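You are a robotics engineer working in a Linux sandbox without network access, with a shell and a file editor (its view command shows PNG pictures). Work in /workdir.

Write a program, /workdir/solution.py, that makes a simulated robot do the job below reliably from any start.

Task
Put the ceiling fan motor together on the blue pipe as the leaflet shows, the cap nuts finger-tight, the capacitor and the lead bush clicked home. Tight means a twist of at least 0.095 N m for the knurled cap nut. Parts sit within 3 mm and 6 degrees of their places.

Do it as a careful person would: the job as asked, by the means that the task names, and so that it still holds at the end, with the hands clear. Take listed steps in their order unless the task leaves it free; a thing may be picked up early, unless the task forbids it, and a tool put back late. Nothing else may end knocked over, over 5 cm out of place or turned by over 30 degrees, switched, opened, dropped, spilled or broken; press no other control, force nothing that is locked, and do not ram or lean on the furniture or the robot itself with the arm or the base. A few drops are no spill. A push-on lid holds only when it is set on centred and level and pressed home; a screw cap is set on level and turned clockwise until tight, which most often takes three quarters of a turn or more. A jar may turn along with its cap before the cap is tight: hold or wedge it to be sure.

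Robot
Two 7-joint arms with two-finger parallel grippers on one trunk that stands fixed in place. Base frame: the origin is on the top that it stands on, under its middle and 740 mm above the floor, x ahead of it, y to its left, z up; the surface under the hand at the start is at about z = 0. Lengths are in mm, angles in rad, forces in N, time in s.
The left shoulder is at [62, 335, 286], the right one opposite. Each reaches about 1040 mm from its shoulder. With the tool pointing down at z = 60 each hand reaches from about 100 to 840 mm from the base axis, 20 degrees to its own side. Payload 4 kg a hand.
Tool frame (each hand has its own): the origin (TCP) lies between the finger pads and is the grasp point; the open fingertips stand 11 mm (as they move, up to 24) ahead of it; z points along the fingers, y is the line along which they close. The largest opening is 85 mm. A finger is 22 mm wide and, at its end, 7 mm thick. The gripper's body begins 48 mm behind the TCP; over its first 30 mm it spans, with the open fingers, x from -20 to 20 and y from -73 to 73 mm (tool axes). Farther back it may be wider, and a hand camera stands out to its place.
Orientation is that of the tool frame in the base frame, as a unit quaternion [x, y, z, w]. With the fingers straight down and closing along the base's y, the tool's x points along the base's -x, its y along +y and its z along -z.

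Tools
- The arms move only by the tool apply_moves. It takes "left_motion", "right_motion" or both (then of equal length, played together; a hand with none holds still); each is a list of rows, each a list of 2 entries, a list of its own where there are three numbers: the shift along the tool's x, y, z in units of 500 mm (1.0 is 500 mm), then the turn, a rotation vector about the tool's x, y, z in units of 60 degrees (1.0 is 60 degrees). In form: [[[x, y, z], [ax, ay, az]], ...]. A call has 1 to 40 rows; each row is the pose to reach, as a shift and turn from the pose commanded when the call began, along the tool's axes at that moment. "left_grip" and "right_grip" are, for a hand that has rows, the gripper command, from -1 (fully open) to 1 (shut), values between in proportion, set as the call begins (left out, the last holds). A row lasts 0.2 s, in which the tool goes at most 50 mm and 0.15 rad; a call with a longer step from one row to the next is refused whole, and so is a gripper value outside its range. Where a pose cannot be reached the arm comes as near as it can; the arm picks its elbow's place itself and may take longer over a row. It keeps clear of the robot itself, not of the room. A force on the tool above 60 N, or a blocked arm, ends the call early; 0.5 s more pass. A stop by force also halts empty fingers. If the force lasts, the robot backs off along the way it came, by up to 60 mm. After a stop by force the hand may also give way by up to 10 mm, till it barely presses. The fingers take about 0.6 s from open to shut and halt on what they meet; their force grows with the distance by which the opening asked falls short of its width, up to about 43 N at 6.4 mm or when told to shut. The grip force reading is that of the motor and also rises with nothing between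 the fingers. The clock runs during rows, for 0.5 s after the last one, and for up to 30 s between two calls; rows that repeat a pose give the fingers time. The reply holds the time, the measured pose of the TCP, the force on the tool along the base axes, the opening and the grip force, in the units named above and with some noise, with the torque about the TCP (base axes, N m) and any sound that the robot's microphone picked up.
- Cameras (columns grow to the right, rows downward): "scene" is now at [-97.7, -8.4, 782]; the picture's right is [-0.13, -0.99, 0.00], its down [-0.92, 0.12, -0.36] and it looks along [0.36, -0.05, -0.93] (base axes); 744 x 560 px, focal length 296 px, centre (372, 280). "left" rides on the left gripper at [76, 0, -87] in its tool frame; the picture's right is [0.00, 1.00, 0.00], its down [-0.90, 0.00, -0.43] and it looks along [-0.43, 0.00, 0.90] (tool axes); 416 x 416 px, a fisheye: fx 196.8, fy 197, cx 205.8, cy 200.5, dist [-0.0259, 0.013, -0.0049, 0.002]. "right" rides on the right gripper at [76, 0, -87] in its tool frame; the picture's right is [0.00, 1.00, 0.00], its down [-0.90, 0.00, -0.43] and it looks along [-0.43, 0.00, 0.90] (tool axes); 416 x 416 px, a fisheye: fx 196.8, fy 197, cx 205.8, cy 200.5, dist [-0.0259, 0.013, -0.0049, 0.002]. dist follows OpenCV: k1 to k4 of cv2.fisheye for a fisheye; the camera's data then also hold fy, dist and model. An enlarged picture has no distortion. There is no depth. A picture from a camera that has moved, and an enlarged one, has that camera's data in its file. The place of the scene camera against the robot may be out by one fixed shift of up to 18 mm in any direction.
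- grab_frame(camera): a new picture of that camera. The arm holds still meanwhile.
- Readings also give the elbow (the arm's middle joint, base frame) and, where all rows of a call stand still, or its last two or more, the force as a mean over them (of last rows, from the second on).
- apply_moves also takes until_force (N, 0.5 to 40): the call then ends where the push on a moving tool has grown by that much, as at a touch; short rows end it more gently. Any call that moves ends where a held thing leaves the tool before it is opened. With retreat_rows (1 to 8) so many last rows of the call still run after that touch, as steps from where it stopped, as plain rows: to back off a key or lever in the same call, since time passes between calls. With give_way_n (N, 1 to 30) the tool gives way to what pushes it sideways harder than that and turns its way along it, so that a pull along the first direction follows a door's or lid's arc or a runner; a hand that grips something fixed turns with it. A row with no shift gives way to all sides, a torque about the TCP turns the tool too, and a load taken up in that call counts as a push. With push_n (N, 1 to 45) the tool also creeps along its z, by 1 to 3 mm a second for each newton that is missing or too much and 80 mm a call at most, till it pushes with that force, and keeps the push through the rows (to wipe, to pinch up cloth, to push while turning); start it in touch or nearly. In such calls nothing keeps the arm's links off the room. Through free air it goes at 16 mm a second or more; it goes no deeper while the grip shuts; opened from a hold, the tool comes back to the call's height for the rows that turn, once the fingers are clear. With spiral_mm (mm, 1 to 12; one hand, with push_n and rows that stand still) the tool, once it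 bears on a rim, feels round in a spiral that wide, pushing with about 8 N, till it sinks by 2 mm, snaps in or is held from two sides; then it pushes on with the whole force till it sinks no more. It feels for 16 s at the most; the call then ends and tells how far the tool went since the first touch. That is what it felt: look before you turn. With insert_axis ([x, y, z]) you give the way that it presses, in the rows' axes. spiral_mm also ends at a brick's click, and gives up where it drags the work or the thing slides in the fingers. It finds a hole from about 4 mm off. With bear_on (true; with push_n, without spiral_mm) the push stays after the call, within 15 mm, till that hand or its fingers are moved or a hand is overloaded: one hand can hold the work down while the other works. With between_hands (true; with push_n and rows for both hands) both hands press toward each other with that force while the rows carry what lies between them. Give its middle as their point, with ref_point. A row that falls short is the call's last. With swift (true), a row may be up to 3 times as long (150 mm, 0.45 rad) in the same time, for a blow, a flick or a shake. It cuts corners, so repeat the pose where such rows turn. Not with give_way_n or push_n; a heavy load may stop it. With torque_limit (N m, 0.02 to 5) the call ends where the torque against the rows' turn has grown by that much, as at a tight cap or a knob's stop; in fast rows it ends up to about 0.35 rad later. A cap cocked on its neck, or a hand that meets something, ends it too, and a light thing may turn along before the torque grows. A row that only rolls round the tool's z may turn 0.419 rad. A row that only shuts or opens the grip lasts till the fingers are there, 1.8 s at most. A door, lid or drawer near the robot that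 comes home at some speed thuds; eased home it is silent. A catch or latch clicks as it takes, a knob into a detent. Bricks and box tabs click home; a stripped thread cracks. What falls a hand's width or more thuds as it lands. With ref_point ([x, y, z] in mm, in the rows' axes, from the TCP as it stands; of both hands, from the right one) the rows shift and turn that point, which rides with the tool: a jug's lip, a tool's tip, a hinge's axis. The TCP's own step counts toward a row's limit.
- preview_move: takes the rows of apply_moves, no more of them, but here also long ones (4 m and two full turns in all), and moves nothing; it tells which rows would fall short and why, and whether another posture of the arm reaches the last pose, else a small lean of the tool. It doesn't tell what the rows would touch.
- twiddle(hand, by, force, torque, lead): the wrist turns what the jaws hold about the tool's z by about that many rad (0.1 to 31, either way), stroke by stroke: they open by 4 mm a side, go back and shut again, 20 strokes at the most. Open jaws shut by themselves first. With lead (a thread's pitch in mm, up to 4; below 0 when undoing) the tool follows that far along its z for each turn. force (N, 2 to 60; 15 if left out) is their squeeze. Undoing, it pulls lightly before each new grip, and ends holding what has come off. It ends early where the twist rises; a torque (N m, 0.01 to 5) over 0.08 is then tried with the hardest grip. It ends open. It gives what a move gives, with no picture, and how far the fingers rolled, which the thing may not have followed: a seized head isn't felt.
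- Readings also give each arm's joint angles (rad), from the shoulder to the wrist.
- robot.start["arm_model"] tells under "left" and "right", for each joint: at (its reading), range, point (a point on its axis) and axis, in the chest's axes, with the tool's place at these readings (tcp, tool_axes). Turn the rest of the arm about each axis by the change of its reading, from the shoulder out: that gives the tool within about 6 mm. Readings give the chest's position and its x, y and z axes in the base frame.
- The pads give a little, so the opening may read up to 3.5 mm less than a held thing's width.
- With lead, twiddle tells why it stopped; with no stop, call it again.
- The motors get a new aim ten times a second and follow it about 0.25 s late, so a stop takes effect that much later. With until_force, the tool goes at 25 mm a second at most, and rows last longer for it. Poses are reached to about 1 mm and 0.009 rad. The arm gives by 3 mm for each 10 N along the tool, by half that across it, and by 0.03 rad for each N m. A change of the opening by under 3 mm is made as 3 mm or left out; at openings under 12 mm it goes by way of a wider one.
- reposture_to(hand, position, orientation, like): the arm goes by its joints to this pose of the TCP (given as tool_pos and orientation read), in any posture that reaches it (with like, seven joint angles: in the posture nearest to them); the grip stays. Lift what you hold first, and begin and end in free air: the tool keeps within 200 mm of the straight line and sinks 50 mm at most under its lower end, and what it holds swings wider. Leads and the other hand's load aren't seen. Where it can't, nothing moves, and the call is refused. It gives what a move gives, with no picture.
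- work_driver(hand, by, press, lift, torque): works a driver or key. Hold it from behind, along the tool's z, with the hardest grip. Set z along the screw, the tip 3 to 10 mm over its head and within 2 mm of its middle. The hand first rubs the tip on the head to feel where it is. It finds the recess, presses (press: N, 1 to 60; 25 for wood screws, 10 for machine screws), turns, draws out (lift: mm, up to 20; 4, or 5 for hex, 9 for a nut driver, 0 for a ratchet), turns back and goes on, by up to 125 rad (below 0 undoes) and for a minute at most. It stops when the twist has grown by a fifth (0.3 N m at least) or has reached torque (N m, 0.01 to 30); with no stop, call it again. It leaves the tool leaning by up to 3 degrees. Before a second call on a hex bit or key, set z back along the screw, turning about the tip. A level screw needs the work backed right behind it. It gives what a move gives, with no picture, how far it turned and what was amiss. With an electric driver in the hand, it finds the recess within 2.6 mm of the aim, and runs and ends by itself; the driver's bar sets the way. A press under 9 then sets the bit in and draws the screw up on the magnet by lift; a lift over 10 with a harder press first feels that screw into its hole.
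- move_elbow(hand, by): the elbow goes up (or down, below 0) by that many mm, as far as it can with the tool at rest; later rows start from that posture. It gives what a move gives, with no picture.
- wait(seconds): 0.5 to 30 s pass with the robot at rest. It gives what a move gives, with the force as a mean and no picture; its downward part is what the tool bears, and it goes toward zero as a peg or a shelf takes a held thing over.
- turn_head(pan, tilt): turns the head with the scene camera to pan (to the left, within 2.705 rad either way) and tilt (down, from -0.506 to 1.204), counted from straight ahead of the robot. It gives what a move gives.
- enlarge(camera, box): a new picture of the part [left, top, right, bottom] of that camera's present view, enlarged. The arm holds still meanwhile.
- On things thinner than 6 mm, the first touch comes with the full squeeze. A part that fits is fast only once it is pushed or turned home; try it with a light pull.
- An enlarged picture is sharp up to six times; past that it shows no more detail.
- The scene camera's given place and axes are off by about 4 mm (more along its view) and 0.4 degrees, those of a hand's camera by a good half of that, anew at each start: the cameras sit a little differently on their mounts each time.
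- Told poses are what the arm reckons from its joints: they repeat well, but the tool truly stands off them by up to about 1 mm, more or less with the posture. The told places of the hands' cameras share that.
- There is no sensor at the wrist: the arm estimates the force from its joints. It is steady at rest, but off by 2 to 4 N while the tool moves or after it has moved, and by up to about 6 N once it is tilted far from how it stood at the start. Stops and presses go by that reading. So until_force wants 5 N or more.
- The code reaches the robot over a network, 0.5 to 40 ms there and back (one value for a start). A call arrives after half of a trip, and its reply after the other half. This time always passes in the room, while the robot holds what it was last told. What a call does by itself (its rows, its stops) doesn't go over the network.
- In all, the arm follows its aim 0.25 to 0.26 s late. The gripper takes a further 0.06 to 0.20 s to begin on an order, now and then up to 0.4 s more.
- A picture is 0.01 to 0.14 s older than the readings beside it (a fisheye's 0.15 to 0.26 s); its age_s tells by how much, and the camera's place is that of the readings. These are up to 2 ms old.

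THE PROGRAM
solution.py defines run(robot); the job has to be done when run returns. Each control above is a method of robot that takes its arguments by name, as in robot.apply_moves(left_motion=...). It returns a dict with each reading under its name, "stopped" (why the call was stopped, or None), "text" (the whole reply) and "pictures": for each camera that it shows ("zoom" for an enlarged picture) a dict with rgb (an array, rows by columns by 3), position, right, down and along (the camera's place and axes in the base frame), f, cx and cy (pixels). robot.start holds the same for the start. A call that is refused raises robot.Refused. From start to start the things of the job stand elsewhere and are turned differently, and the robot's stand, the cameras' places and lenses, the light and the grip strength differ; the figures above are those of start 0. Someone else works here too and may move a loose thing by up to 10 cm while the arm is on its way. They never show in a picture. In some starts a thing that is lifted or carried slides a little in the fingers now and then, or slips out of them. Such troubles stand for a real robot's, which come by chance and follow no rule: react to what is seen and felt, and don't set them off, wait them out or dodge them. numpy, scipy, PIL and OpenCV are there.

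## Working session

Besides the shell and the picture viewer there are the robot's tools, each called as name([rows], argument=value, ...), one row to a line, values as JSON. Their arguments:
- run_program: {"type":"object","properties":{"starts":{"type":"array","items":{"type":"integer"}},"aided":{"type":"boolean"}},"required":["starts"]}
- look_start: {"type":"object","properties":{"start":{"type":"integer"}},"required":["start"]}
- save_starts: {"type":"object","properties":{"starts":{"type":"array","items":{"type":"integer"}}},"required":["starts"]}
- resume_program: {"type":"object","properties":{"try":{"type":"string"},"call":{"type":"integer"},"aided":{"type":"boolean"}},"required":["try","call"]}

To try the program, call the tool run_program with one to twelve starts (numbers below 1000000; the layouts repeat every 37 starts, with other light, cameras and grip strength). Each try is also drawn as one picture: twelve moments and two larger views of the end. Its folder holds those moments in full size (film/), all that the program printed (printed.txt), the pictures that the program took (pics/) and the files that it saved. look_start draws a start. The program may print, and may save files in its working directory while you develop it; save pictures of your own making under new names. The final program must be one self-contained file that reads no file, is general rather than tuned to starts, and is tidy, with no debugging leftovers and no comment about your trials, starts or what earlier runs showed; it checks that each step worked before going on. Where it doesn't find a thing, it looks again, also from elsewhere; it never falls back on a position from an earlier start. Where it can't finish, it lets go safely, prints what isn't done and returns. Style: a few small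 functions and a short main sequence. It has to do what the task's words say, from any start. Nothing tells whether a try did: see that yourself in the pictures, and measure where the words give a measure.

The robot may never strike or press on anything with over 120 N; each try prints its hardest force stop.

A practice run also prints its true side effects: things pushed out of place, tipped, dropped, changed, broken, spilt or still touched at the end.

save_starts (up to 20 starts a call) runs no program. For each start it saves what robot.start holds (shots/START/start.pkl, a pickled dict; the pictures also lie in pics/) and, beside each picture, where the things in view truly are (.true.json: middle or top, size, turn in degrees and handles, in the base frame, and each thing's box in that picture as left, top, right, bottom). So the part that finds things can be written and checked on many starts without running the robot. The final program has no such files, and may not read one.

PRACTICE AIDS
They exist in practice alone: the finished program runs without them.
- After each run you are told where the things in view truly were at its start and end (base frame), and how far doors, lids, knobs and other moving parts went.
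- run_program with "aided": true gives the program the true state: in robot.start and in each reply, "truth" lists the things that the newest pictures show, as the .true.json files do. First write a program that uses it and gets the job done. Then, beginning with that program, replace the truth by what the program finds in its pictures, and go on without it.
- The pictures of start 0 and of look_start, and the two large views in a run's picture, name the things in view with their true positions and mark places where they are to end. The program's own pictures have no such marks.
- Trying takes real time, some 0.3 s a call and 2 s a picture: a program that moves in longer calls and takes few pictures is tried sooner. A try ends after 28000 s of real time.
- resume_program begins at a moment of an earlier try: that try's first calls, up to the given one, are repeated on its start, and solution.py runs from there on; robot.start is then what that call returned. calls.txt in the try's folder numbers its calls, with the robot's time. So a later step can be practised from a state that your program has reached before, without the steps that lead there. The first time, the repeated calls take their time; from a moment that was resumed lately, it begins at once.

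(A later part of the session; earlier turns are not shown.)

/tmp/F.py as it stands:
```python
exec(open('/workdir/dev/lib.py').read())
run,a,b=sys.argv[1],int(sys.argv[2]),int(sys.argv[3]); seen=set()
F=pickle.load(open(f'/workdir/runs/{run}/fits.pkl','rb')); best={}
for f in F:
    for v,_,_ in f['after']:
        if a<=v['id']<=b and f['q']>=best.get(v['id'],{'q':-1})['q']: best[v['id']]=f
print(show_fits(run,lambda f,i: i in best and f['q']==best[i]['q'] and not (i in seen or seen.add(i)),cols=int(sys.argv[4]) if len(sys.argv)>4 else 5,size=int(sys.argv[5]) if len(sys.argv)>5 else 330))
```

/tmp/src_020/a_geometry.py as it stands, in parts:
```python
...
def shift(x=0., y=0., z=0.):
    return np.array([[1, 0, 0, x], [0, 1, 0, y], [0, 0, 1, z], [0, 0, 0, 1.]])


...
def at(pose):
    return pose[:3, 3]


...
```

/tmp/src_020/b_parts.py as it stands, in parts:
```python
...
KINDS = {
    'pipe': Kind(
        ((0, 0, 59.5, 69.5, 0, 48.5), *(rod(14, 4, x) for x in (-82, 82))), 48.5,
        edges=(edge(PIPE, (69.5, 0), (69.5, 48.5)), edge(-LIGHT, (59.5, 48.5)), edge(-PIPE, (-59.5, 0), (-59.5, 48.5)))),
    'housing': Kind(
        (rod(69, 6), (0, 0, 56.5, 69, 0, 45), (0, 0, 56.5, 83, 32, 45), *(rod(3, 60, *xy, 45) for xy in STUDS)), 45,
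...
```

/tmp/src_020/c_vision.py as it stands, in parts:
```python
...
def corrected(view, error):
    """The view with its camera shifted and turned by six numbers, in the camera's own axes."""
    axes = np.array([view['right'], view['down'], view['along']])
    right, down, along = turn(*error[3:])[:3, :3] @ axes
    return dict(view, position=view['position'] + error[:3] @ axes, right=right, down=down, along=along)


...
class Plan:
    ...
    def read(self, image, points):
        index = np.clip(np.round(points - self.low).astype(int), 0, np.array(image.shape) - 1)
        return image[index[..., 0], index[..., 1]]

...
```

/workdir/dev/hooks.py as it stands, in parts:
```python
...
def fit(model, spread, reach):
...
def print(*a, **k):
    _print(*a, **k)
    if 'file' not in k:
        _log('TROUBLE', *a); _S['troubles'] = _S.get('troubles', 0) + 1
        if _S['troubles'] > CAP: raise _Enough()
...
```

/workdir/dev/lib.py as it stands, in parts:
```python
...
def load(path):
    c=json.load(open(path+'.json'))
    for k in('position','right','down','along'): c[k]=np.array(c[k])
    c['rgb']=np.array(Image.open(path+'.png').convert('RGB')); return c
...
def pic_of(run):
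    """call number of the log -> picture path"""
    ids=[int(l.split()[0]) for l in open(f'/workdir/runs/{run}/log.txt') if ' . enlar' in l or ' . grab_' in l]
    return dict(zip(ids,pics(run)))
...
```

run_program(starts=[14,15,18,19,3,11,39,41,42,45], aided=true)

```text
start 14: the program ran to its end; ended at 881 s after 515 calls; force stops 0; side effects: none; picture: runs/022_start14/film.png
truly, at the start (base frame, mm): black-sealed bearing middle [373.0, -35.0, 5.0], turned -158.0 degrees; rewound fan stator middle [173.0, -86.0, 59.0], turned -70.0 degrees; brass spacer middle [201.0, -350.0, 5.0], turned 136.0 degrees; blue-sealed bearing middle [205.0, 9.0, 6.0], turned 132.0 degrees; brown top cover middle [402.0, 318.0, 12.0], turned -85.0 degrees; red fibre washer middle [260.0, 390.0, 17.0], turned -90.0 degrees; red fibre washer middle [260.0, 350.0, 17.0], turned -90.0 degrees; red fibre washer middle [260.0, 310.0, 17.0], turned -90.0 degrees; red fibre washer middle [260.0, 270.0, 17.0], turned -90.0 degrees; capacitor clip middle [130.0, -227.0, 8.0], turned -44.0 degrees; knurled cap nut middle [154.0, 182.0, 8.0], turned -158.0 degrees; knurled cap nut middle [437.0, 94.0, 8.0], turned 1.0 degrees; knurled cap nut middle [279.0, -7.0, 8.0], turned 119.0 degrees; knurled cap nut middle [349.0, 482.0, 8.0], turned -15.0 degrees; white running capacitor middle [457.0, -119.0, 14.0], turned -153.0 degrees; black lead bush middle [204.0, 65.0, 7.0], turned -85.0 degrees
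truly, at the end (base frame, mm): black-sealed bearing middle [337.0, 95.0, 49.0], turned -160.0 degrees; rewound fan stator middle [337.0, 95.0, 104.0], turned -63.0 degrees; brass spacer middle [337.0, 95.0, 86.0], turned -88.0 degrees; blue-sealed bearing middle [337.0, 95.0, 96.0], turned 132.0 degrees; brown top cover middle [337.0, 95.0, 95.0], turned -180.0 degrees; red fibre washer middle [284.0, 41.0, 89.0], turned -134.0 degrees; red fibre washer middle [391.0, 41.0, 89.0], turned -44.0 degrees; capacitor clip middle [336.0, 76.0, 119.0], turned -93.0 degrees; knurled cap nut middle [390.0, 41.0, 103.0], turned -59.0 degrees; knurled cap nut middle [390.0, 148.0, 103.0], turned -127.0 degrees; knurled cap nut middle [283.0, 147.0, 103.0], turned 2.0 degrees; knurled cap nut middle [284.0, 41.0, 103.0], turned 16.0 degrees; white running capacitor middle [335.0, 62.0, 139.0], turned 98.0 degrees; black lead bush middle [337.0, 95.0, 160.0], turned -10.0 degrees
washer: it slipped out over its place
clip: the arm finds no way there
clip: the arm finds no way there

start 15: the program ran to its end; ended at 1336 s after 688 calls; force stops 0; side effects: none; picture: runs/022_start15/film.png
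truly, at the start (base frame, mm): black-sealed bearing middle [388.0, 138.0, 5.0], turned 118.0 degrees; rewound fan stator middle [387.0, -129.0, 60.0], turned -24.0 degrees; brass spacer middle [526.0, -257.0, 5.0], turned 28.0 degrees; blue-sealed bearing middle [244.0, -74.0, 6.0], turned 8.0 degrees; brown top cover middle [395.0, 265.0, 12.0], turned -90.0 degrees; red fibre washer middle [225.0, 310.0, 17.0], turned -103.0 degrees; red fibre washer middle [217.0, 271.0, 17.0], turned -103.0 degrees; red fibre washer middle [208.0, 232.0, 17.0], turned -103.0 degrees; red fibre washer middle [199.0, 193.0, 17.0], turned -103.0 degrees; capacitor clip middle [521.0, -360.0, 8.0], turned 148.0 degrees; knurled cap nut middle [264.0, 451.0, 8.0], turned -83.0 degrees; knurled cap nut middle [502.0, 246.0, 8.0], turned 8.0 degrees; knurled cap nut middle [197.0, 39.0, 8.0], turned -124.0 degrees; white running capacitor middle [326.0, -307.0, 14.0], turned 177.0 degrees; black lead bush middle [196.0, 76.0, 7.0], turned 20.0 degrees; studded rotor housing middle [335.0, 45.0, 68.0], turned -90.0 degrees
truly, at the end (base frame, mm): black-sealed bearing middle [334.0, 45.0, 49.0], turned 109.0 degrees; rewound fan stator middle [334.0, 44.0, 104.0], turned -48.0 degrees; brass spacer middle [334.0, 45.0, 86.0], turned 154.0 degrees; blue-sealed bearing middle [334.0, 44.0, 96.0], turned 35.0 degrees; brown top cover middle [334.0, 44.0, 95.0], turned -57.0 degrees; red fibre washer middle [319.0, -30.0, 89.0], turned -126.0 degrees; red fibre washer middle [344.0, 110.0, 91.0], turned -82.0 degrees; red fibre washer middle [228.0, 67.0, 2.0], turned 49.0 degrees; red fibre washer middle [399.0, 23.0, 89.0], turned 145.0 degrees; capacitor clip middle [521.0,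 -360.0, 8.0], turned 148.0 degrees; knurled cap nut middle [276.0, 466.0, 6.0], turned -95.0 degrees; knurled cap nut middle [319.0, -30.0, 103.0], turned -116.0 degrees; knurled cap nut middle [260.0, 60.0, 103.0], turned 109.0 degrees; white running capacitor middle [326.0, -307.0, 14.0], turned 177.0 degrees; black lead bush middle [196.0, 76.0, 7.0], turned 20.0 degrees; washer rest middle [213.0, 251.0, 8.0], turned -102.0 degrees
housing: it slipped out over its place
black bearing: it slipped out
black bearing: it was felt to go home, but the pictures do not bear that out
stator: it is not there as expected
spacer: it did not go down into its place
spacer: it did not go down into its place
spacer: it was felt to go home, but the pictures do not bear that out
washer: it was felt to go home, but the pictures do not bear that out
washer: it did not go down into its place
nut: it was felt to go home, but the pictures do not bear that out
nut: it slipped out

start 18: the program ran to its end; ended at 1506 s after 809 calls; force stops 0; side effects: none; picture: runs/022_start18/film.png
truly, at the start (base frame, mm): black-sealed bearing middle [394.0, -361.0, 5.0], turned -167.0 degrees; rewound fan stator middle [303.0, -295.0, 59.0], turned -53.0 degrees; brass spacer middle [280.0, -15.0, 5.0], turned 147.0 degrees; blue-sealed bearing middle [495.0, -131.0, 6.0], turned 177.0 degrees; brown top cover middle [440.0, 299.0, 12.0], turned 175.0 degrees; red fibre washer middle [250.0, 395.0, 17.0], turned -101.0 degrees; red fibre washer middle [242.0, 356.0, 17.0], turned -101.0 degrees; red fibre washer middle [235.0, 316.0, 17.0], turned -101.0 degrees; red fibre washer middle [227.0, 277.0, 17.0], turned -101.0 degrees; capacitor clip middle [402.0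, -273.0, 8.0], turned -11.0 degrees; knurled cap nut middle [202.0, 218.0, 8.0], turned 76.0 degrees; knurled cap nut middle [254.0, 58.0, 8.0], turned 62.0 degrees; knurled cap nut middle [210.0, 91.0, 8.0], turned 80.0 degrees; knurled cap nut middle [350.0, 437.0, 8.0], turned 145.0 degrees; white running capacitor middle [145.0, -31.0, 14.0], turned -111.0 degrees; black lead bush middle [519.0, 100.0, 7.0], turned -7.0 degrees
truly, at the end (base frame, mm): black-sealed bearing middle [385.0, 96.0, 49.0], turned -106.0 degrees; rewound fan stator middle [385.0, 96.0, 104.0], turned -54.0 degrees; brass spacer middle [385.0, 96.0, 86.0], turned 131.0 degrees; blue-sealed bearing middle [385.0, 96.0, 96.0], turned -139.0 degrees; brown top cover middle [386.0, 95.0, 95.0], turned -179.0 degrees; red fibre washer middle [439.0, 150.0, 89.0], turned -136.0 degrees; red fibre washer middle [332.0, 42.0, 89.0], turned -131.0 degrees; red fibre washer middle [332.0, 149.0, 89.0], turned -44.0 degrees; red fibre washer middle [439.0, 43.0, 89.0], turned 139.0 degrees; capacitor clip middle [386.0, 77.0, 119.0], turned -88.0 degrees; knurled cap nut middle [332.0, 42.0, 103.0], turned -123.0 degrees; knurled cap nut middle [439.0, 43.0, 103.0], turned -96.0 degrees; knurled cap nut middle [438.0, 150.0, 103.0], turned 122.0 degrees; knurled cap nut middle [331.0, 149.0, 103.0], turned -103.0 degrees; white running capacitor middle [386.0, 64.0, 139.0], turned -106.0 degrees; black lead bush middle [385.0, 96.0, 160.0], turned -142.0 degrees
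nut: the fingers did not get it

start 19: the program ran to its end; ended at 1034 s after 597 calls; force stops 0; side effects: none; picture: runs/022_start19/film.png
truly, at the start (base frame, mm): black-sealed bearing middle [194.0, -110.0, 5.0], turned -128.0 degrees; rewound fan stator middle [421.0, -232.0, 60.0], turned 71.0 degrees; brass spacer middle [520.0, -273.0, 5.0], turned 87.0 degrees; blue-sealed bearing middle [163.0, 8.0, 6.0], turned 170.0 degrees; brown top cover middle [446.0, 191.0, 12.0], turned -90.0 degrees; red fibre washer middle [286.0, 200.0, 17.0], turned -74.0 degrees; red fibre washer middle [297.0, 161.0, 17.0], turned -74.0 degrees; red fibre washer middle [307.0, 122.0, 17.0], turned -74.0 degrees; red fibre washer middle [318.0, 84.0, 17.0], turned -74.0 degrees; capacitor clip middle [273.0, -84.0, 8.0], turned 3.0 degrees; knurled cap nut middle [315.0, 337.0, 8.0], turned -156.0 degrees; knurled cap nut middle [334.0, 265.0, 8.0], turned -5.0 degrees; knurled cap nut middle [302.0, 368.0, 8.0], turned 98.0 degrees; white running capacitor middle [529.0, -119.0, 14.0], turned -175.0 degrees; black lead bush middle [491.0, 16.0, 7.0], turned -44.0 degrees; studded rotor housing middle [385.0, -5.0, 68.0], turned -90.0 degrees
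truly, at the end (base frame, mm): black-sealed bearing middle [384.0, -4.0, 49.0], turned -115.0 degrees; rewound fan stator middle [384.0, -4.0, 104.0], turned 126.0 degrees; brass spacer middle [385.0, -4.0, 86.0], turned 122.0 degrees; blue-sealed bearing middle [384.0, -4.0, 96.0], turned 150.0 degrees; brown top cover middle [384.0, -4.0, 95.0], turned -90.0 degrees; red fibre washer middle [438.0, -57.0, 89.0], turned -79.0 degrees; red fibre washer middle [331.0, 49.0, 89.0], turned 133.0 degrees; red fibre washer middle [331.0, -58.0, 89.0], turned -135.0 degrees; red fibre washer middle [438.0, 49.0, 89.0], turned -137.0 degrees; capacitor clip middle [385.0, -23.0, 119.0], turned -89.0 degrees; knurled cap nut middle [331.0, -57.0, 103.0], turned -15.0 degrees; knurled cap nut middle [438.0, -57.0, 103.0], turned -105.0 degrees; knurled cap nut middle [331.0, 49.0, 103.0], turned -60.0 degrees; knurled cap nut middle [438.0, 50.0, 103.0], turned -103.0 degrees; white running capacitor middle [385.0, -37.0, 138.0], turned 96.0 degrees; black lead bush middle [384.0, -4.0, 160.0], turned -156.0 degrees
stator: it is not there as expected
nut: the fingers did not get it
nut: it slipped out
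clip: it slipped out

start 3: the program ran to its end; ended at 990 s after 585 calls; force stops 0; side effects: none; picture: runs/022_start3/film.png
truly, at the start (base frame, mm): black-sealed bearing middle [436.0, -275.0, 5.0], turned 68.0 degrees; rewound fan stator middle [230.0, -294.0, 59.0], turned -148.0 degrees; brass spacer middle [531.0, -316.0, 5.0], turned 150.0 degrees; blue-sealed bearing middle [238.0, 76.0, 6.0], turned 94.0 degrees; brown top cover middle [448.0, 196.0, 12.0], turned -97.0 degrees; red fibre washer middle [228.0, 292.0, 17.0], turned -68.0 degrees; red fibre washer middle [243.0, 254.0, 17.0], turned -68.0 degrees; red fibre washer middle [258.0, 217.0, 17.0], turned -68.0 degrees; red fibre washer middle [273.0, 180.0, 17.0], turned -68.0 degrees; capacitor clip middle [330.0, -146.0, 8.0], turned -76.0 degrees; knurled cap nut middle [300.0, 100.0, 8.0], turned 37.0 degrees; knurled cap nut middle [456.0, 340.0, 8.0], turned -177.0 degrees; knurled cap nut middle [132.0, 275.0, 8.0], turned 38.0 degrees; knurled cap nut middle [273.0, -31.0, 8.0], turned 100.0 degrees; white running capacitor middle [391.0, -363.0, 14.0], turned -113.0 degrees; black lead bush middle [205.0, -85.0, 7.0], turned -8.0 degrees
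truly, at the end (base frame, mm): black-sealed bearing middle [385.0, -5.0, 49.0], turned 146.0 degrees; rewound fan stator middle [385.0, -5.0, 104.0], turned -175.0 degrees; brass spacer middle [385.0, -5.0, 86.0], turned -166.0 degrees; blue-sealed bearing middle [385.0, -5.0, 96.0], turned 51.0 degrees; brown top cover middle [385.0, -5.0, 95.0], turned -90.0 degrees; red fibre washer middle [439.0, -58.0, 89.0], turned -45.0 degrees; red fibre washer middle [332.0, -58.0, 89.0], turned -135.0 degrees; red fibre washer middle [438.0, 48.0, 89.0], turned -133.0 degrees; red fibre washer middle [332.0, 49.0, 89.0], turned -46.0 degrees; capacitor clip middle [384.0, -24.0, 119.0], turned -93.0 degrees; knurled cap nut middle [438.0, -58.0, 103.0], turned -104.0 degrees; knurled cap nut middle [332.0, -58.0, 103.0], turned 74.0 degrees; knurled cap nut middle [438.0, 49.0, 103.0], turned -16.0 degrees; knurled cap nut middle [331.0, 48.0, 103.0], turned -133.0 degrees; white running capacitor middle [383.0, -37.0, 139.0], turned -74.0 degrees; black lead bush middle [385.0, -5.0, 160.0], turned -36.0 degrees
spacer: stopped (right hand): the held thing left the tool; the commanded pose is now the measured one
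cover: the fingers did not get it
nut: stopped (left hand): the held thing left the tool; the commanded pose is now the measured one
capacitor: stopped in row 3 (right hand): the held thing left the tool; the commanded pose is now the measured one

start 11: the program ran to its end; ended at 881 s after 514 calls; force stops 0; side effects: none; picture: runs/022_start11/film.png
truly, at the start (base frame, mm): black-sealed bearing middle [221.0, 141.0, 5.0], turned 150.0 degrees; rewound fan stator middle [198.0, -249.0, 59.0], turned -104.0 degrees; brass spacer middle [485.0, -65.0, 5.0], turned -61.0 degrees; blue-sealed bearing middle [528.0, -367.0, 6.0], turned -142.0 degrees; brown top cover middle [463.0, 241.0, 12.0], turned -107.0 degrees; red fibre washer middle [303.0, 205.0, 17.0], turned -101.0 degrees; red fibre washer middle [288.0, 126.0, 17.0], turned -101.0 degrees; capacitor clip middle [288.0, -130.0, 8.0], turned -33.0 degrees; knurled cap nut middle [181.0, 226.0, 8.0], turned -126.0 degrees; knurled cap nut middle [131.0, 237.0, 8.0], turned 94.0 degrees; knurled cap nut middle [241.0, -13.0, 8.0], turned -162.0 degrees; white running capacitor middle [430.0, -446.0, 14.0], turned 140.0 degrees; black lead bush middle [350.0, -276.0, 7.0], turned 84.0 degrees; studded rotor housing middle [385.0, -5.0, 68.0], turned -90.0 degrees; stator rest middle [425.0, -205.0, 13.0], turned -90.0 degrees; washer rest middle [300.0, 185.0, 8.0], turned -101.0 degrees
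truly, at the end (base frame, mm): black-sealed bearing middle [386.0, -5.0, 49.0], turned 136.0 degrees; rewound fan stator middle [386.0, -4.0, 104.0], turned 178.0 degrees; blue-sealed bearing middle [386.0, -5.0, 96.0], turned -91.0 degrees; brown top cover middle [386.0, -4.0, 95.0], turned -90.0 degrees; red fibre washer middle [333.0, -58.0, 89.0], turned -135.0 degrees; capacitor clip middle [385.0, -24.0, 119.0], turned -92.0 degrees; knurled cap nut middle [332.0, 49.0, 103.0], turned 28.0 degrees; knurled cap nut middle [439.0, 49.0, 103.0], turned -15.0 degrees; knurled cap nut middle [439.0, -58.0, 103.0], turned -148.0 degrees; knurled cap nut middle [332.0, -58.0, 103.0], turned 121.0 degrees; white running capacitor middle [385.0, -37.0, 139.0], turned 103.0 degrees; black lead bush middle [386.0, -5.0, 160.0], turned -122.0 degrees
stator: it is not there as expected
stator: the arm finds no way there

start 39: the program ran to its end; ended at 868 s after 394 calls; force stops 0; side effects: none; picture: runs/022_start39/film.png
truly, at the start (base frame, mm): black-sealed bearing middle [235.0, 165.0, 5.0], turned -121.0 degrees; rewound fan stator middle [357.0, -85.0, 63.0], turned 10.0 degrees; blue-sealed bearing middle [514.0, 8.0, 6.0], turned 68.0 degrees; brown top cover middle [470.0, 454.0, 12.0], turned 86.0 degrees; red fibre washer middle [339.0, 496.0, 17.0], turned -90.0 degrees; capacitor clip middle [185.0, 32.0, 8.0], turned 59.0 degrees; knurled cap nut middle [309.0, 243.0, 8.0], turned -140.0 degrees; knurled cap nut middle [287.0, 287.0, 8.0], turned 124.0 degrees; white running capacitor middle [199.0, -60.0, 14.0], turned -18.0 degrees; black lead bush middle [508.0, 190.0, 7.0], turned 168.0 degrees; studded rotor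 housing middle [385.0, 145.0, 68.0], turned -90.0 degrees; stator rest middle [405.0, -42.0, 13.0], turned -61.0 degrees; washer rest middle [338.0, 436.0, 8.0], turned -90.0 degrees; motor leaflet middle [658.0, 124.0, 133.0], turned -91.0 degrees
truly, at the end (base frame, mm): black-sealed bearing middle [385.0, 144.0, 49.0], turned -148.0 degrees; rewound fan stator middle [386.0, 144.0, 104.0], turned 49.0 degrees; blue-sealed bearing middle [514.0, 8.0, 6.0], turned 68.0 degrees; brown top cover middle [378.0, -227.0, 12.0], turned 30.0 degrees; capacitor clip middle [185.0, 32.0, 8.0], turned 59.0 degrees; knurled cap nut middle [309.0, 243.0, 8.0], turned -140.0 degrees; knurled cap nut middle [287.0, 287.0, 8.0], turned 124.0 degrees; knurled cap nut middle [478.0, 257.0, 8.0], turned -174.0 degrees; knurled cap nut middle [386.0, 283.0, 8.0], turned 96.0 degrees; white running capacitor middle [199.0, -60.0, 14.0], turned -18.0 degrees; black lead bush middle [508.0, 190.0, 7.0], turned 168.0 degrees
housing: the arm fell short
black bearing: it slipped out
stator: it slipped out
Stopped, since no spacer was found where it can be taken. Not fitted: spacer, blue bearing, cover, washer, washer, washer, washer, nut, nut, nut, nut, clip, capacitor, bush

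start 41: the program ran to its end; ended at 744 s after 361 calls; force stops 0; side effects: none; picture: runs/022_start41/film.png
truly, at the start (base frame, mm): black-sealed bearing middle [234.0, -117.0, 5.0], turned -98.0 degrees; rewound fan stator middle [194.0, 88.0, 59.0], turned -112.0 degrees; brass spacer middle [422.0, -230.0, 5.0], turned -35.0 degrees; blue-sealed bearing middle [552.0, -274.0, 6.0], turned 98.0 degrees; brown top cover middle [444.0, 270.0, 12.0], turned 101.0 degrees; red fibre washer middle [263.0, 341.0, 17.0], turned -101.0 degrees; red fibre washer middle [256.0, 302.0, 17.0], turned -101.0 degrees; red fibre washer middle [248.0, 263.0, 17.0], turned -101.0 degrees; red fibre washer middle [240.0, 224.0, 17.0], turned -101.0 degrees; capacitor clip middle [224.0, -229.0, 8.0], turned -159.0 degrees; knurled cap nut middle [244.0, 392.0, 8.0], turned 0.0 degrees; knurled cap nut middle [148.0, -39.0, 8.0], turned 77.0 degrees; knurled cap nut middle [191.0, 224.0, 8.0], turned 84.0 degrees; white running capacitor middle [523.0, 3.0, 14.0], turned 123.0 degrees; black lead bush middle [520.0, 73.0, 7.0], turned 173.0 degrees; studded rotor housing middle [385.0, 45.0, 68.0], turned -90.0 degrees
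truly, at the end (base frame, mm): black-sealed bearing middle [385.0, 45.0, 49.0], turned -86.0 degrees; rewound fan stator middle [385.0, 45.0, 104.0], turned -100.0 degrees; brass spacer middle [385.0, 45.0, 86.0], turned -22.0 degrees; blue-sealed bearing middle [385.0, 45.0, 96.0], turned 143.0 degrees; brown top cover middle [284.0, -18.0, 63.0], turned 107.0 degrees; red fibre washer middle [263.0, 341.0, 17.0], turned -101.0 degrees; red fibre washer middle [256.0, 302.0, 17.0], turned -101.0 degrees; red fibre washer middle [248.0, 263.0, 17.0], turned -101.0 degrees; red fibre washer middle [240.0, 224.0, 17.0], turned -101.0 degrees; capacitor clip middle [224.0, -229.0, 8.0], turned -159.0 degrees; knurled cap nut middle [244.0, 392.0, 8.0], turned 0.0 degrees; knurled cap nut middle [148.0, -39.0, 8.0], turned 77.0 degrees; knurled cap nut middle [191.0, 224.0, 8.0], turned 84.0 degrees; knurled cap nut middle [483.0, 116.0, 8.0], turned -144.0 degrees; white running capacitor middle [523.0, 3.0, 14.0], turned 123.0 degrees; black lead bush middle [520.0, 73.0, 7.0], turned 173.0 degrees
cover: stopped (right hand): the held thing left the tool; the commanded pose is now the measured one
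cover: it is not there as expected
cover: it is not there as expected
cover: it is not there as expected
cover: it is not there as expected
Stopped, since no cover was found where it can be taken. Not fitted: cover, washer, washer, washer, washer, nut, nut, nut, nut, clip, capacitor, bush

start 42: the program ran to its end; ended at 1154 s after 639 calls; force stops 0; side effects: none; picture: runs/022_start42/film.png
truly, at the start (base frame, mm): rewound fan stator middle [248.0, -60.0, 59.0], turned 60.0 degrees; brass spacer middle [454.0, -107.0, 5.0], turned -83.0 degrees; blue-sealed bearing middle [410.0, 55.0, 6.0], turned -95.0 degrees; brown top cover middle [392.0, 358.0, 12.0], turned -85.0 degrees; red fibre washer middle [220.0, 435.0, 17.0], turned -81.0 degrees; red fibre washer middle [226.0, 395.0, 17.0], turned -81.0 degrees; red fibre washer middle [232.0, 356.0, 17.0], turned -81.0 degrees; red fibre washer middle [239.0, 316.0, 17.0], turned -81.0 degrees; capacitor clip middle [366.0, -170.0, 8.0], turned -64.0 degrees; knurled cap nut middle [199.0, 246.0, 8.0], turned 158.0 degrees; knurled cap nut middle [350.0, 486.0, 8.0], turned -79.0 degrees; knurled cap nut middle [51.0, 213.0, 8.0], turned -105.0 degrees; knurled cap nut middle [243.0, 43.0, 8.0], turned 87.0 degrees; white running capacitor middle [117.0, 45.0, 14.0], turned 96.0 degrees; black lead bush middle [166.0, -150.0, 7.0], turned -29.0 degrees; studded rotor housing middle [335.0, 145.0, 68.0], turned -90.0 degrees
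truly, at the end (base frame, mm): rewound fan stator middle [335.0, 144.0, 104.0], turned 71.0 degrees; brass spacer middle [335.0, 144.0, 86.0], turned -82.0 degrees; brown top cover middle [335.0, 143.0, 95.0], turned -89.0 degrees; red fibre washer middle [388.0, 198.0, 89.0], turned -135.0 degrees; red fibre washer middle [282.0, 89.0, 89.0], turned -135.0 degrees; red fibre washer middle [281.0, 196.0, 89.0], turned 136.0 degrees; red fibre washer middle [389.0, 91.0, 89.0], turned -44.0 degrees; capacitor clip middle [335.0, 124.0, 119.0], turned -92.0 degrees; knurled cap nut middle [281.0, 196.0, 103.0], turned -61.0 degrees; knurled cap nut middle [282.0, 89.0, 103.0], turned -59.0 degrees; knurled cap nut middle [388.0, 197.0, 103.0], turned 180.0 degrees; knurled cap nut middle [389.0, 90.0, 103.0], turned 164.0 degrees; white running capacitor middle [334.0, 111.0, 139.0], turned 78.0 degrees; black lead bush middle [335.0, 144.0, 160.0], turned -22.0 degrees

start 45: the program ran to its end; ended at 1368 s after 725 calls; force stops 0; side effects: none; picture: runs/022_start45/film.png
truly, at the start (base frame, mm): black-sealed bearing middle [246.0, -275.0, 5.0], turned 90.0 degrees; rewound fan stator middle [250.0, -110.0, 59.0], turned -131.0 degrees; brass spacer middle [299.0, -96.0, 5.0], turned -47.0 degrees; blue-sealed bearing middle [247.0, 17.0, 6.0], turned 58.0 degrees; brown top cover middle [421.0, 328.0, 12.0], turned 3.0 degrees; red fibre washer middle [228.0, 312.0, 17.0], turned -90.0 degrees; red fibre washer middle [228.0, 272.0, 17.0], turned -90.0 degrees; red fibre washer middle [228.0, 232.0, 17.0], turned -90.0 degrees; red fibre washer middle [228.0, 192.0, 17.0], turned -90.0 degrees; capacitor clip middle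 [468.0, -332.0, 8.0], turned 151.0 degrees; knurled cap nut middle [439.0, 466.0, 8.0], turned -163.0 degrees; knurled cap nut middle [162.0, 46.0, 8.0], turned -33.0 degrees; knurled cap nut middle [382.0, 196.0, 8.0], turned 90.0 degrees; white running capacitor middle [394.0, -244.0, 14.0], turned -133.0 degrees; black lead bush middle [302.0, -299.0, 7.0], turned -90.0 degrees; studded rotor housing middle [335.0, 95.0, 68.0], turned -90.0 degrees
truly, at the end (base frame, mm): black-sealed bearing middle [336.0, 94.0, 49.0], turned 64.0 degrees; rewound fan stator middle [336.0, 94.0, 104.0], turned -111.0 degrees; brass spacer middle [336.0, 93.0, 86.0], turned -30.0 degrees; blue-sealed bearing middle [336.0, 93.0, 96.0], turned 120.0 degrees; brown top cover middle [336.0, 93.0, 95.0], turned 0.0 degrees; red fibre washer middle [389.0, 147.0, 89.0], turned -140.0 degrees; red fibre washer middle [283.0, 39.0, 89.0], turned -142.0 degrees; red fibre washer middle [390.0, 40.0, 89.0], turned -48.0 degrees; red fibre washer middle [283.0, 147.0, 89.0], turned 128.0 degrees; capacitor clip middle [335.0, 74.0, 119.0], turned -94.0 degrees; knurled cap nut middle [389.0, 147.0, 103.0], turned 32.0 degrees; knurled cap nut middle [390.0, 40.0, 103.0], turned -148.0 degrees; knurled cap nut middle [283.0, 40.0, 103.0], turned -105.0 degrees; knurled cap nut middle [282.0, 147.0, 103.0], turned -14.0 degrees; white running capacitor middle [334.0, 61.0, 138.0], turned 144.0 degrees; black lead bush middle [336.0, 93.0, 160.0], turned -98.0 degrees
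housing: stopped in row 5 (left hand): the arm was blocked; the commanded pose is now the measured one
housing: stopped in row 4 (left hand): the held thing left the tool; the commanded pose is now the measured one
black bearing: the fingers did not get it
clip: it slipped out
clip: it did not go down into its place
clip: it did not go down into its place
clip: it did not go down into its place
capacitor: the arm cannot get there
```

```bash
cd /workdir; grep -n TROUBLE runs/022_start15/log.txt; grep -E "handle|empty_pipe|calibrate|set_site" runs/022_start15/log.txt | head -30
```

```text
248: 154    319 TROUBLE housing: it slipped out over its place
303: 184    374 TROUBLE black bearing: it slipped out
390: 237    473 TROUBLE black bearing: it was felt to go home, but the pictures do not bear that out
410: 250    507 TROUBLE stator: it is not there as expected
497: 313    634 TROUBLE spacer: it did not go down into its place
523: 328    678 TROUBLE spacer: it did not go down into its place
581: 357    727 TROUBLE spacer: it was felt to go home, but the pictures do not bear that out
743: 456    891 TROUBLE washer: it was felt to go home, but the pictures do not bear that out
783: 484    969 TROUBLE washer: it did not go down into its place
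1006: 622   1200 TROUBLE nut: it was felt to go home, but the pictures do not bear that out
1110: 688   1336 TROUBLE nut: it slipped out
  16     27 set_site [324.8 33.5 0.0 | tilt 0.0 yaw -90.0]
  17     27 calibrate left
  28     60   fit calibrate q 0.89 x 1.53 0.07 1.83 0.000 -0.000 0.001 1.95 1.58 [334.2 45.9 38.0 | tilt 0.0 yaw -90.0] TRUTH otor housing [335.0, 45.0, 68.0] foot 38.0 tilt 0 yaw -90.0
  28     60   fit calibrate q 0.53 x 0.000 0.000 0.000 0.000 0.000 0.001 [334.2 45.9 38.0 | tilt 0.0 yaw -89.8] TRUTH otor housing [335.0, 45.0, 68.0] foot 38.0 tilt 0 yaw -90.0
  28     60 set_site [334.2 45.9 0.0 | tilt 0.0 yaw -89.8]
  28     60 calibrate right
  41    100   fit calibrate q 0.32 x 0.47 -0.47 -0.07 -0.000 -0.000 -0.000 -0.34 2.90 [333.6 40.2 38.0 | tilt 0.0 yaw -89.8] TRUTH otor housing [335.0, 45.0, 68.0] foot 38.0 tilt 0 yaw -90.0
  41    100   fit calibrate q 0.12 x 0.000 0.000 0.000 0.000 0.000 0.003 [333.6 40.2 38.0 | tilt 0.0 yaw -57.4] TRUTH otor housing [335.0, 45.0, 68.0] foot 38.0 tilt 0 yaw -90.0
  41    100 set_site [333.6 40.2 0.0 | tilt 0.0 yaw -57.4]
  82    202 empty_pipe
  82    202 handle housing
 107    248 handle nut
 128    280 handle housing
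 160    327 calibrate left
 170    355   fit calibrate q 0.84 x -0.62 0.09 -0.22 -0.002 -0.002 -0.002 2.51 0.53 [334.2 44.8 38.0 | tilt 0.0 yaw -57.4] TRUTH aled bearing [388.0, 138.0, 5.0] foot 0.0 tilt 0 yaw 118.0
 170    355   fit calibrate q 0.42 x 0.000 0.000 0.000 0.000 0.000 0.009 [334.2 44.8 38.0 | tilt 0.0 yaw -56.8] TRUTH aled bearing [388.0, 138.0, 5.0] foot 0.0 tilt 0 yaw 118.0
 170    355 set_site [334.2 44.8 0.0 | tilt 0.0 yaw -56.8]
 170    355 handle black bearing
 237    473 handle stator
 283    564 handle spacer
 357    727 handle blue bearing
 384    783 handle cover
 409    821 handle washer
 456    891 handle washer
 523   1027 handle washer
 551   1076 handle washer
 580   1124 handle nut
 622   1200 handle nut
 650   1259 handle nut
 675   1313 handle nut
```

View /workdir/runs/022_start15/film.png

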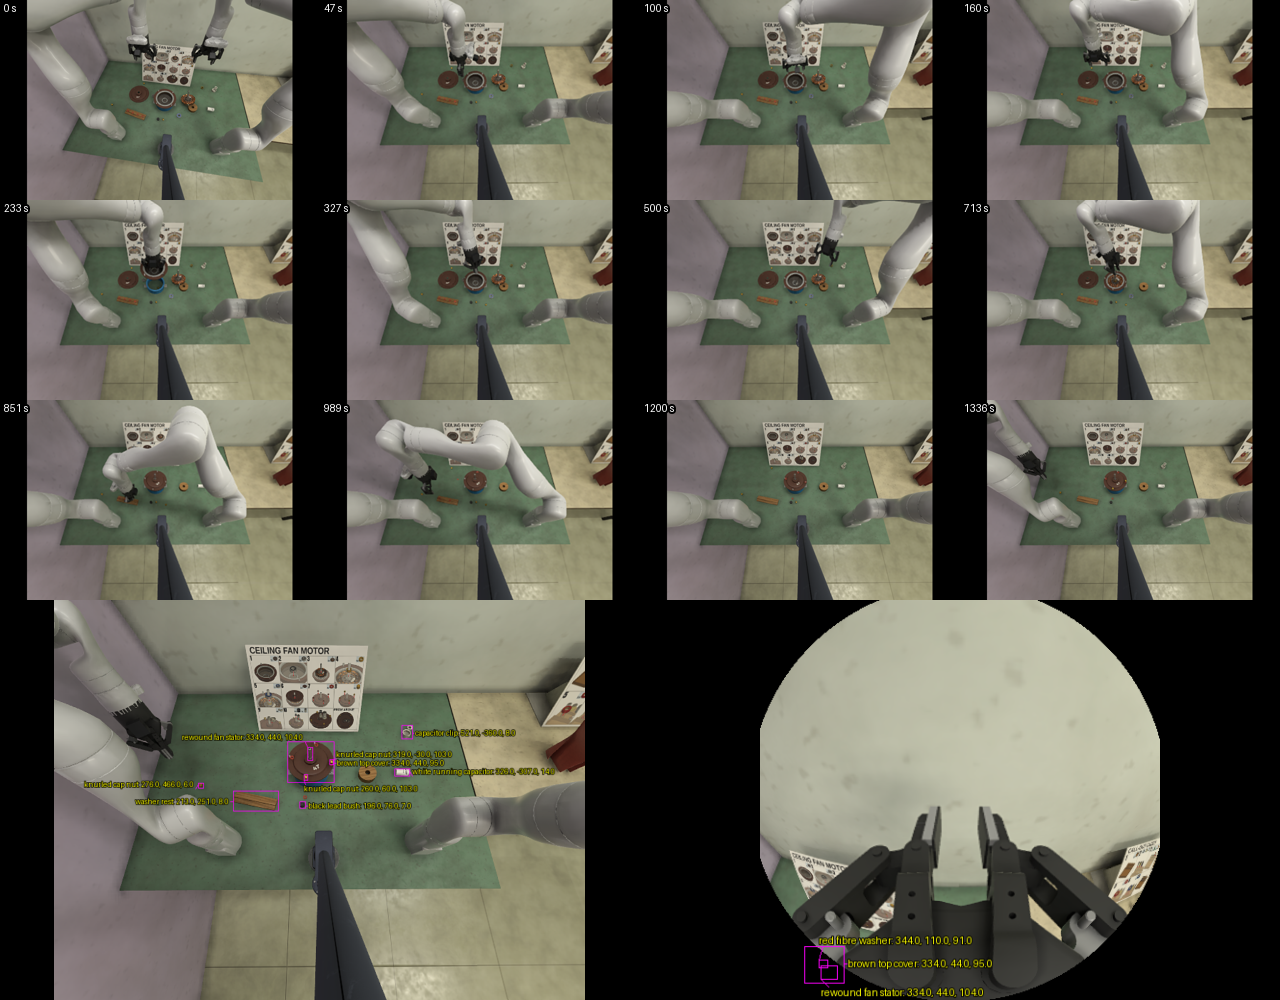

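```bash
cd /workdir && awk '$1>=17 && $1<=41' runs/022_start15/log.txt | cut -c1-220; python3 /tmp/F.py 022_start15 18 41 4 300
```

```text
  17     27     . enlar {'camera': 'scene'} 
  17     27   fit prepare q 0.94 x -0.33 3.74 -4.79 0.000 0.000 0.000 [328.5 33.8 33.2 | tilt 0.0 yaw -90.0] TRUTH aled bearing [388.0, 138.0, 5.0] foot 0.0 tilt 0 yaw 118.0
  17     27 calibrate left
  18     34     . repos l  [329.8 329.7 340.3] F [ 1.7 -0.1  2.7] gap 85.1 gf 0.0  
  19     42     . repos l  [324.1  33.3 214.5] F [1.4 1.5 0.8] gap 85.1 gf 0.0  
  20     42     . enlar {'camera': 'left'} 
  21     47     . repos l  [336.7 113.8 199.7] F [ 0.3 -0.6  0.4] gap 85.1 gf 0.0  
  22     47     . enlar {'camera': 'left'} 
  23     48     . apply l  [336.2 114.6 214.2] F [1.8 1.4 0.1] gap 85.1 gf 0.1  
  24     53     . repos l  [332.1  44.5 134.8] F [1.2 0.3 2.5] gap 85.1 gf 0.0  
  25     53     . enlar {'camera': 'left'} 
  26     54     . apply l  [331.8  44.5 214.2] F [-0.2  0.4 -0.1] gap 85.1 gf 0.1  
  27     60     . repos l  [332.1  44.7 214.8] F [1.2 0.4 2.4] gap 85.1 gf 0.0  
  28     60     . enlar {'camera': 'left'} 
  28     60   fit calibrate q 0.89 x 1.53 0.07 1.83 0.000 -0.000 0.001 1.95 1.58 [334.2 45.9 38.0 | tilt 0.0 yaw -90.0] TRUTH otor housing [335.0, 45.0, 68.0] foot 38.0 tilt 0 yaw -90.0
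  28     60   fit calibrate q 0.53 x 0.000 0.000 0.000 0.000 0.000 0.001 [334.2 45.9 38.0 | tilt 0.0 yaw -89.8] TRUTH otor housing [335.0, 45.0, 68.0] foot 38.0 tilt 0 yaw -90.0
  28     60 set_site [334.2 45.9 0.0 | tilt 0.0 yaw -89.8]
  28     60 calibrate right
  29     67     . repos l  [330.  330.1 340.2] F [ 1.6 -1.6  0. ] gap 85.1 gf 0.1  
  30     71     . repos l  [549.6 329.8 620.5] F [-3.2  1.6 -1.4] gap 85.1 gf 0.2  
  31     75     . repos r  [ 329.6 -330.1  340. ] F [-0.3  1.1  0. ] gap 85.1 gf 0.1  
  32     82     . repos r  [334.1  45.9 215.2] F [-0.3  1.3  1.6] gap 85.1 gf 0.1  
  33     82     . enlar {'camera': 'right'} 
  34     87     . repos r  [264.9  26.9 200.6] F [-0.7  3.3  0.4] gap 85.1 gf 0.1  
  35     87     . enlar {'camera': 'right'} 
  36     88     . apply r  [264.9  26.9 213.1] F [-1.3  1.8 -0.1] gap 85.1 gf 0.1  
  37     94     . repos r  [334.2  37.5 135.1] F [-0.2  1.4 -1.7] gap 85.1 gf 0.0  
  38     94     . enlar {'camera': 'right'} 
  39     95     . apply r  [334.3  36.9 213.8] F [-1.1  2.2 -0.3] gap 85.1 gf 0.0  
  40    100     . repos r  [334.2  37.7 215.1] F [-0.2  2.4 -0.4] gap 85.1 gf 0.1  
  41    100     . enlar {'camera': 'right'} 
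  41    100   fit calibrate q 0.32 x 0.47 -0.47 -0.07 -0.000 -0.000 -0.000 -0.34 2.90 [333.6 40.2 38.0 | tilt 0.0 yaw -89.8] TRUTH otor housing [335.0, 45.0, 68.0] foot 38.0 tilt 0 yaw -90.0
  41    100   fit calibrate q 0.12 x 0.000 0.000 0.000 0.000 0.000 0.003 [333.6 40.2 38.0 | tilt 0.0 yaw -57.4] TRUTH otor housing [335.0, 45.0, 68.0] foot 38.0 tilt 0 yaw -90.0
  41    100 set_site [333.6 40.2 0.0 | tilt 0.0 yaw -57.4]
  41    100 survey
8
```

View /tmp/m.png

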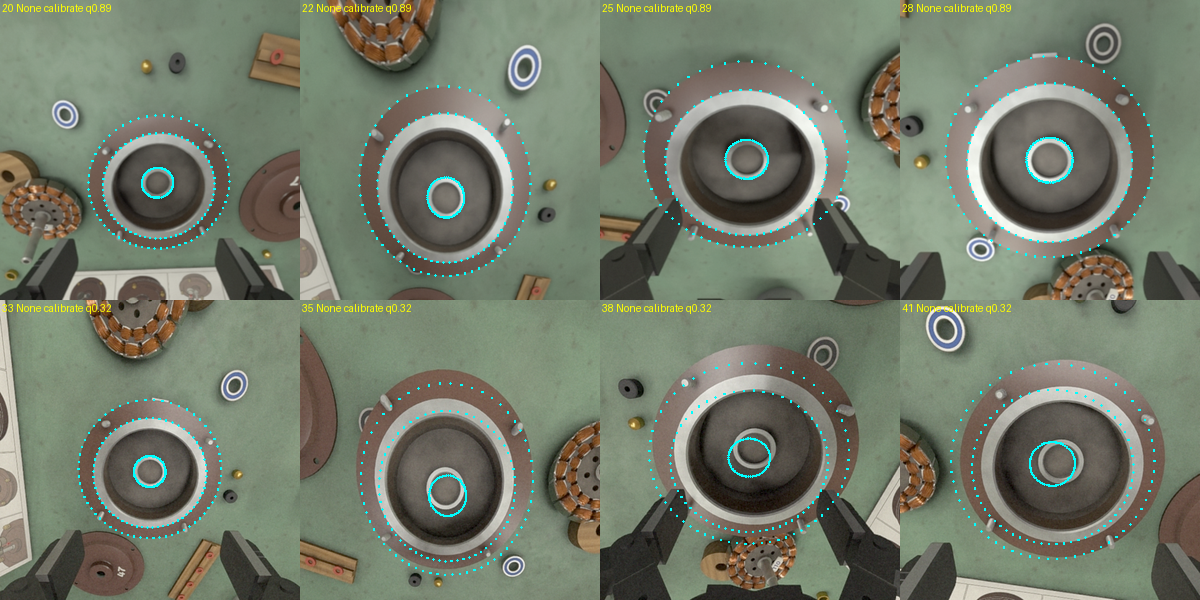

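```bash
cd /workdir && cat > /tmp/t1.py <<'EOF'
exec(open('/workdir/dev/lib.py').read())
def job(run):
    try: F=pickle.load(open(f'/workdir/runs/{run}/fits.pkl','rb'))
    except Exception: return ''
    P=pic_of(run); out=[]
    for f in F:
        if f['who']=='calibrate' and len(f['x'])==8:
            views=[dict(v,rgb=load(P[v['id']])['rgb']) for v,p,e in f['before']]; pose=f['before'][0][1]; edges=KINDS['housing'].edges
            r=[]
            for reach,off in (6,0),(14,0),(14,7),(14,-7):
                p=shift(off,off)@pose
                x,q=fit(lambda x:[(corrected(v,x[:6]),shift(*x[6:])@p,edges) for v in views],(2,2,2,.004,.004,.004,4,4),reach)
                r.append('q%.2f %s'%(q,(at(p)[:2]+x[6:]).round(1)))
            out.append(f'{run} {len(views)} '+' | '.join(r)+' '+str((x[:6]*(1,1,1,1e3,1e3,1e3)).round(1)))
    return '\n'.join(out[:2])
from multiprocessing import Pool
for l in Pool(2).imap(job,sorted(os.path.basename(r) for r in glob.glob('/workdir/runs/02[02]_*'))): print(l)
EOF
OMP_NUM_THREADS=1 python3 /tmp/t1.py
```

```text
020_start1 4 q0.91 [384.5  96. ] | q0.91 [384.5  96. ] | q0.91 [384.5  96. ] | q0.91 [384.5  96. ] [ 1.9  1.7 -0.1 -2.1  2.5 -1. ]
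020_start1 4 q0.94 [385.8  95.3] | q0.94 [385.8  95.3] | q0.94 [385.8  95.3] | q0.94 [385.8  95.3] [ 0.2  2.   1.   0.7 -0.2 -2.6]
020_start10 4 q0.88 [384.3  94.8] | q0.88 [384.3  94.8] | q0.88 [384.3  94.8] | q0.88 [384.3  94.8] [ 0.3 -0.5 -2.1 -0.8 -1.5  1.9]
020_start10 4 q0.92 [385.3  94.5] | q0.92 [385.3  94.5] | q0.92 [385.3  94.5] | q0.92 [385.3  94.5] [ 3.   1.   2.1 -1.3 -2.9 -0.2]
020_start11 4 q0.92 [384.8  -4.5] | q0.93 [384.8  -4.5] | q0.93 [384.8  -4.5] | q0.93 [384.8  -4.5] [-0.9  1.1 -0.5 -3.3  1.7  0.7]
020_start11 4 q0.93 [384.2  -5.6] | q0.93 [384.2  -5.6] | q0.93 [384.2  -5.6] | q0.93 [384.2  -5.7] [-0.4  0.7  0.3 -1.5 -0.7 -2.1]
020_start12 4 q0.89 [385.1  95.1] | q0.89 [385.1  95.1] | q0.89 [385.1  95.1] | q0.89 [385.1  95.1] [ 0.  -2.4  0.3 -4.9  0.5  3.8]
020_start12 4 q0.92 [383.8  95.8] | q0.92 [383.8  95.8] | q0.92 [383.9  95.8] | q0.92 [383.8  95.8] [ 1.5  0.9 -2.1 -1.5 -2.1  0.4]
020_start3 4 q0.94 [383.6  -4.1] | q0.94 [383.6  -4.1] | q0.94 [383.6  -4.1] | q0.94 [383.6  -4.1] [-1.4  2.3 -1.  -1.4  0.4  2.6]
020_start3 4 q0.94 [384.3  -4.7] | q0.94 [384.3  -4.7] | q0.94 [384.3  -4.7] | q0.94 [384.3  -4.8] [ 3.   1.6 -2.2  0.5 -1.3 -2. ]
020_start5 4 q0.90 [334.3 146.1] | q0.90 [334.3 146.1] | q0.90 [334.3 146.1] | q0.90 [334.3 146.1] [0.4 0.1 1.1 0.6 2.9 3.6]
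020_start5 4 q0.89 [334.2 145.5] | q0.89 [334.2 145.5] | q0.89 [334.2 145.5] | q0.89 [334.2 145.5] [ 0.5  0.8  1.6 -0.4  1.5  0. ]
020_start6 4 q0.90 [335.6 -54.1] | q0.89 [335.6 -54.1] | q0.90 [335.6 -54.1] | q0.90 [335.6 -54.1] [ 1.   2.8 -2.2 -1.6 -3.   1.2]
020_start6 4 q0.94 [335.2 -54.8] | q0.94 [335.2 -54.8] | q0.94 [335.2 -54.8] | q0.93 [335.2 -54.8] [ 0.4  0.6 -5.2  1.3  1.6 -0.4]
020_start7 4 q0.90 [384.6  95.6] | q0.90 [384.6  95.6] | q0.90 [384.6  95.6] | q0.90 [384.6  95.6] [ 1.6  0.4 -1.   2.2 -0.7 -0.3]
020_start7 4 q0.92 [384.3  95.3] | q0.92 [384.3  95.3] | q0.92 [384.3  95.3] | q0.92 [384.3  95.3] [-0.6  0.7  1.9  0.6 -0.7 -2.6]
022_start11 4 q0.93 [384.9  -4.3] | q0.93 [384.9  -4.3] | q0.93 [384.9  -4.3] | q0.93 [384.9  -4.3] [-1.1  1.2 -1.1 -4.3  0.7  0.1]
022_start11 4 q0.93 [384.1  -5.8] | q0.93 [384.1  -5.8] | q0.93 [384.1  -5.8] | q0.93 [384.1  -5.8] [-0.4 -0.6  0.7  1.7 -0.7 -3.5]
022_start14 4 q0.90 [335.  95.] | q0.90 [335.  95.] | q0.90 [335.  95.] | q0.90 [335.  95.] [ 2.1 -0.3 -2.7 -3.6 -1.   3.3]
022_start14 4 q0.94 [335.9  94.8] | q0.94 [335.9  94.8] | q0.94 [335.9  94.8] | q0.94 [335.9  94.8] [-0.1  0.7 -3.4 -1.2  2.1 -3. ]
022_start15 4 q0.89 [334.2  45.9] | q0.89 [334.2  45.9] | q0.89 [334.2  45.9] | q0.89 [334.2  45.9] [ 1.5  0.1  1.8  0.3 -0.4  0.5]
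022_start15 4 q0.32 [333.6  40.2] | q0.93 [335.4  45.7] | q0.93 [335.4  45.7] | q0.93 [335.3  45.7] [-1.6  3.6  2.7  1.3  1.2  0.1]
022_start18 4 q0.92 [384.5  95.3] | q0.92 [384.5  95.3] | q0.92 [384.5  95.3] | q0.92 [384.5  95.3] [-0.6  0.7  2.5  0.4 -1.1 -3.8]
022_start18 4 q0.93 [385.   94.8] | q0.93 [385.   94.8] | q0.93 [385.   94.8] | q0.93 [385.   94.8] [ 0.3  1.3 -0.  -2.5  1.6  1.4]
022_start19 4 q0.88 [385.9  -4.7] | q0.88 [385.9  -4.7] | q0.88 [385.9  -4.7] | q0.88 [385.9  -4.7] [ 1.1 -0.9 -1.3 -0.5  0.9 -0.1]
022_start19 4 q0.89 [385.5  -5.3] | q0.89 [385.5  -5.3] | q0.89 [385.5  -5.3] | q0.89 [385.5  -5.3] [ 1.7  3.1 -2.2 -3.7 -0.1  2.8]
022_start3 4 q0.94 [383.6  -4.2] | q0.94 [383.6  -4.2] | q0.94 [383.6  -4.2] | q0.94 [383.6  -4.2] [-1.2  1.8 -0.8  0.9  1.5  0.9]
022_start3 4 q0.94 [384.2  -4.7] | q0.94 [384.2  -4.7] | q0.94 [384.2  -4.7] | q0.94 [384.2  -4.7] [ 2.3  1.8 -2.3 -0.8 -4.2 -1.4]
022_start39 4 q0.88 [384.3 145.1] | q0.88 [384.3 145.1] | q0.88 [384.3 145.1] | q0.88 [384.3 145.1] [-1.9 -2.2 -0.1 -0.7 -0.9 -2.3]
022_start39 4 q0.90 [384.1 145.6] | q0.90 [384.1 145.6] | q0.90 [384.1 145.6] | q0.90 [384.1 145.6] [-1.4 -0.7  0.  -1.5 -0.3  2.8]
022_start41 4 q0.90 [386.5  44.4] | q0.90 [386.5  44.4] | q0.90 [386.5  44.4] | q0.90 [386.5  44.4] [ 1.  -0.6 -1.5  0.8  0.4  1.3]
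022_start41 4 q0.93 [384.3  43.1] | q0.93 [384.3  43.1] | q0.93 [384.3  43.1] | q0.93 [384.3  43. ] [-2.2 -1.   1.9 -1.4 -0.9 -1.5]
022_start42 4 q0.94 [334.  144.6] | q0.93 [334.  144.6] | q0.93 [334.  144.6] | q0.93 [334.  144.6] [-2.7  1.4 -0.5 -1.   0.9  1.6]
022_start42 4 q0.95 [334.3 144.9] | q0.96 [334.3 144.9] | q0.96 [334.3 144.9] | q0.96 [334.3 144.9] [-0.4 -1.4  0.6 -1.  -1.1 -2.5]
022_start45 4 q0.91 [334.8  94.9] | q0.91 [334.8  94.9] | q0.91 [334.8  94.9] | q0.91 [334.8  94.9] [ 0.4 -0.6 -3.4 -1.6  1.9  2.9]
022_start45 4 q0.94 [333.6  96.5] | q0.94 [333.6  96.5] | q0.94 [333.6  96.5] | q0.94 [333.6  96.5] [ 1.  -4.1  4.  -2.3 -0.6  4. ]
```

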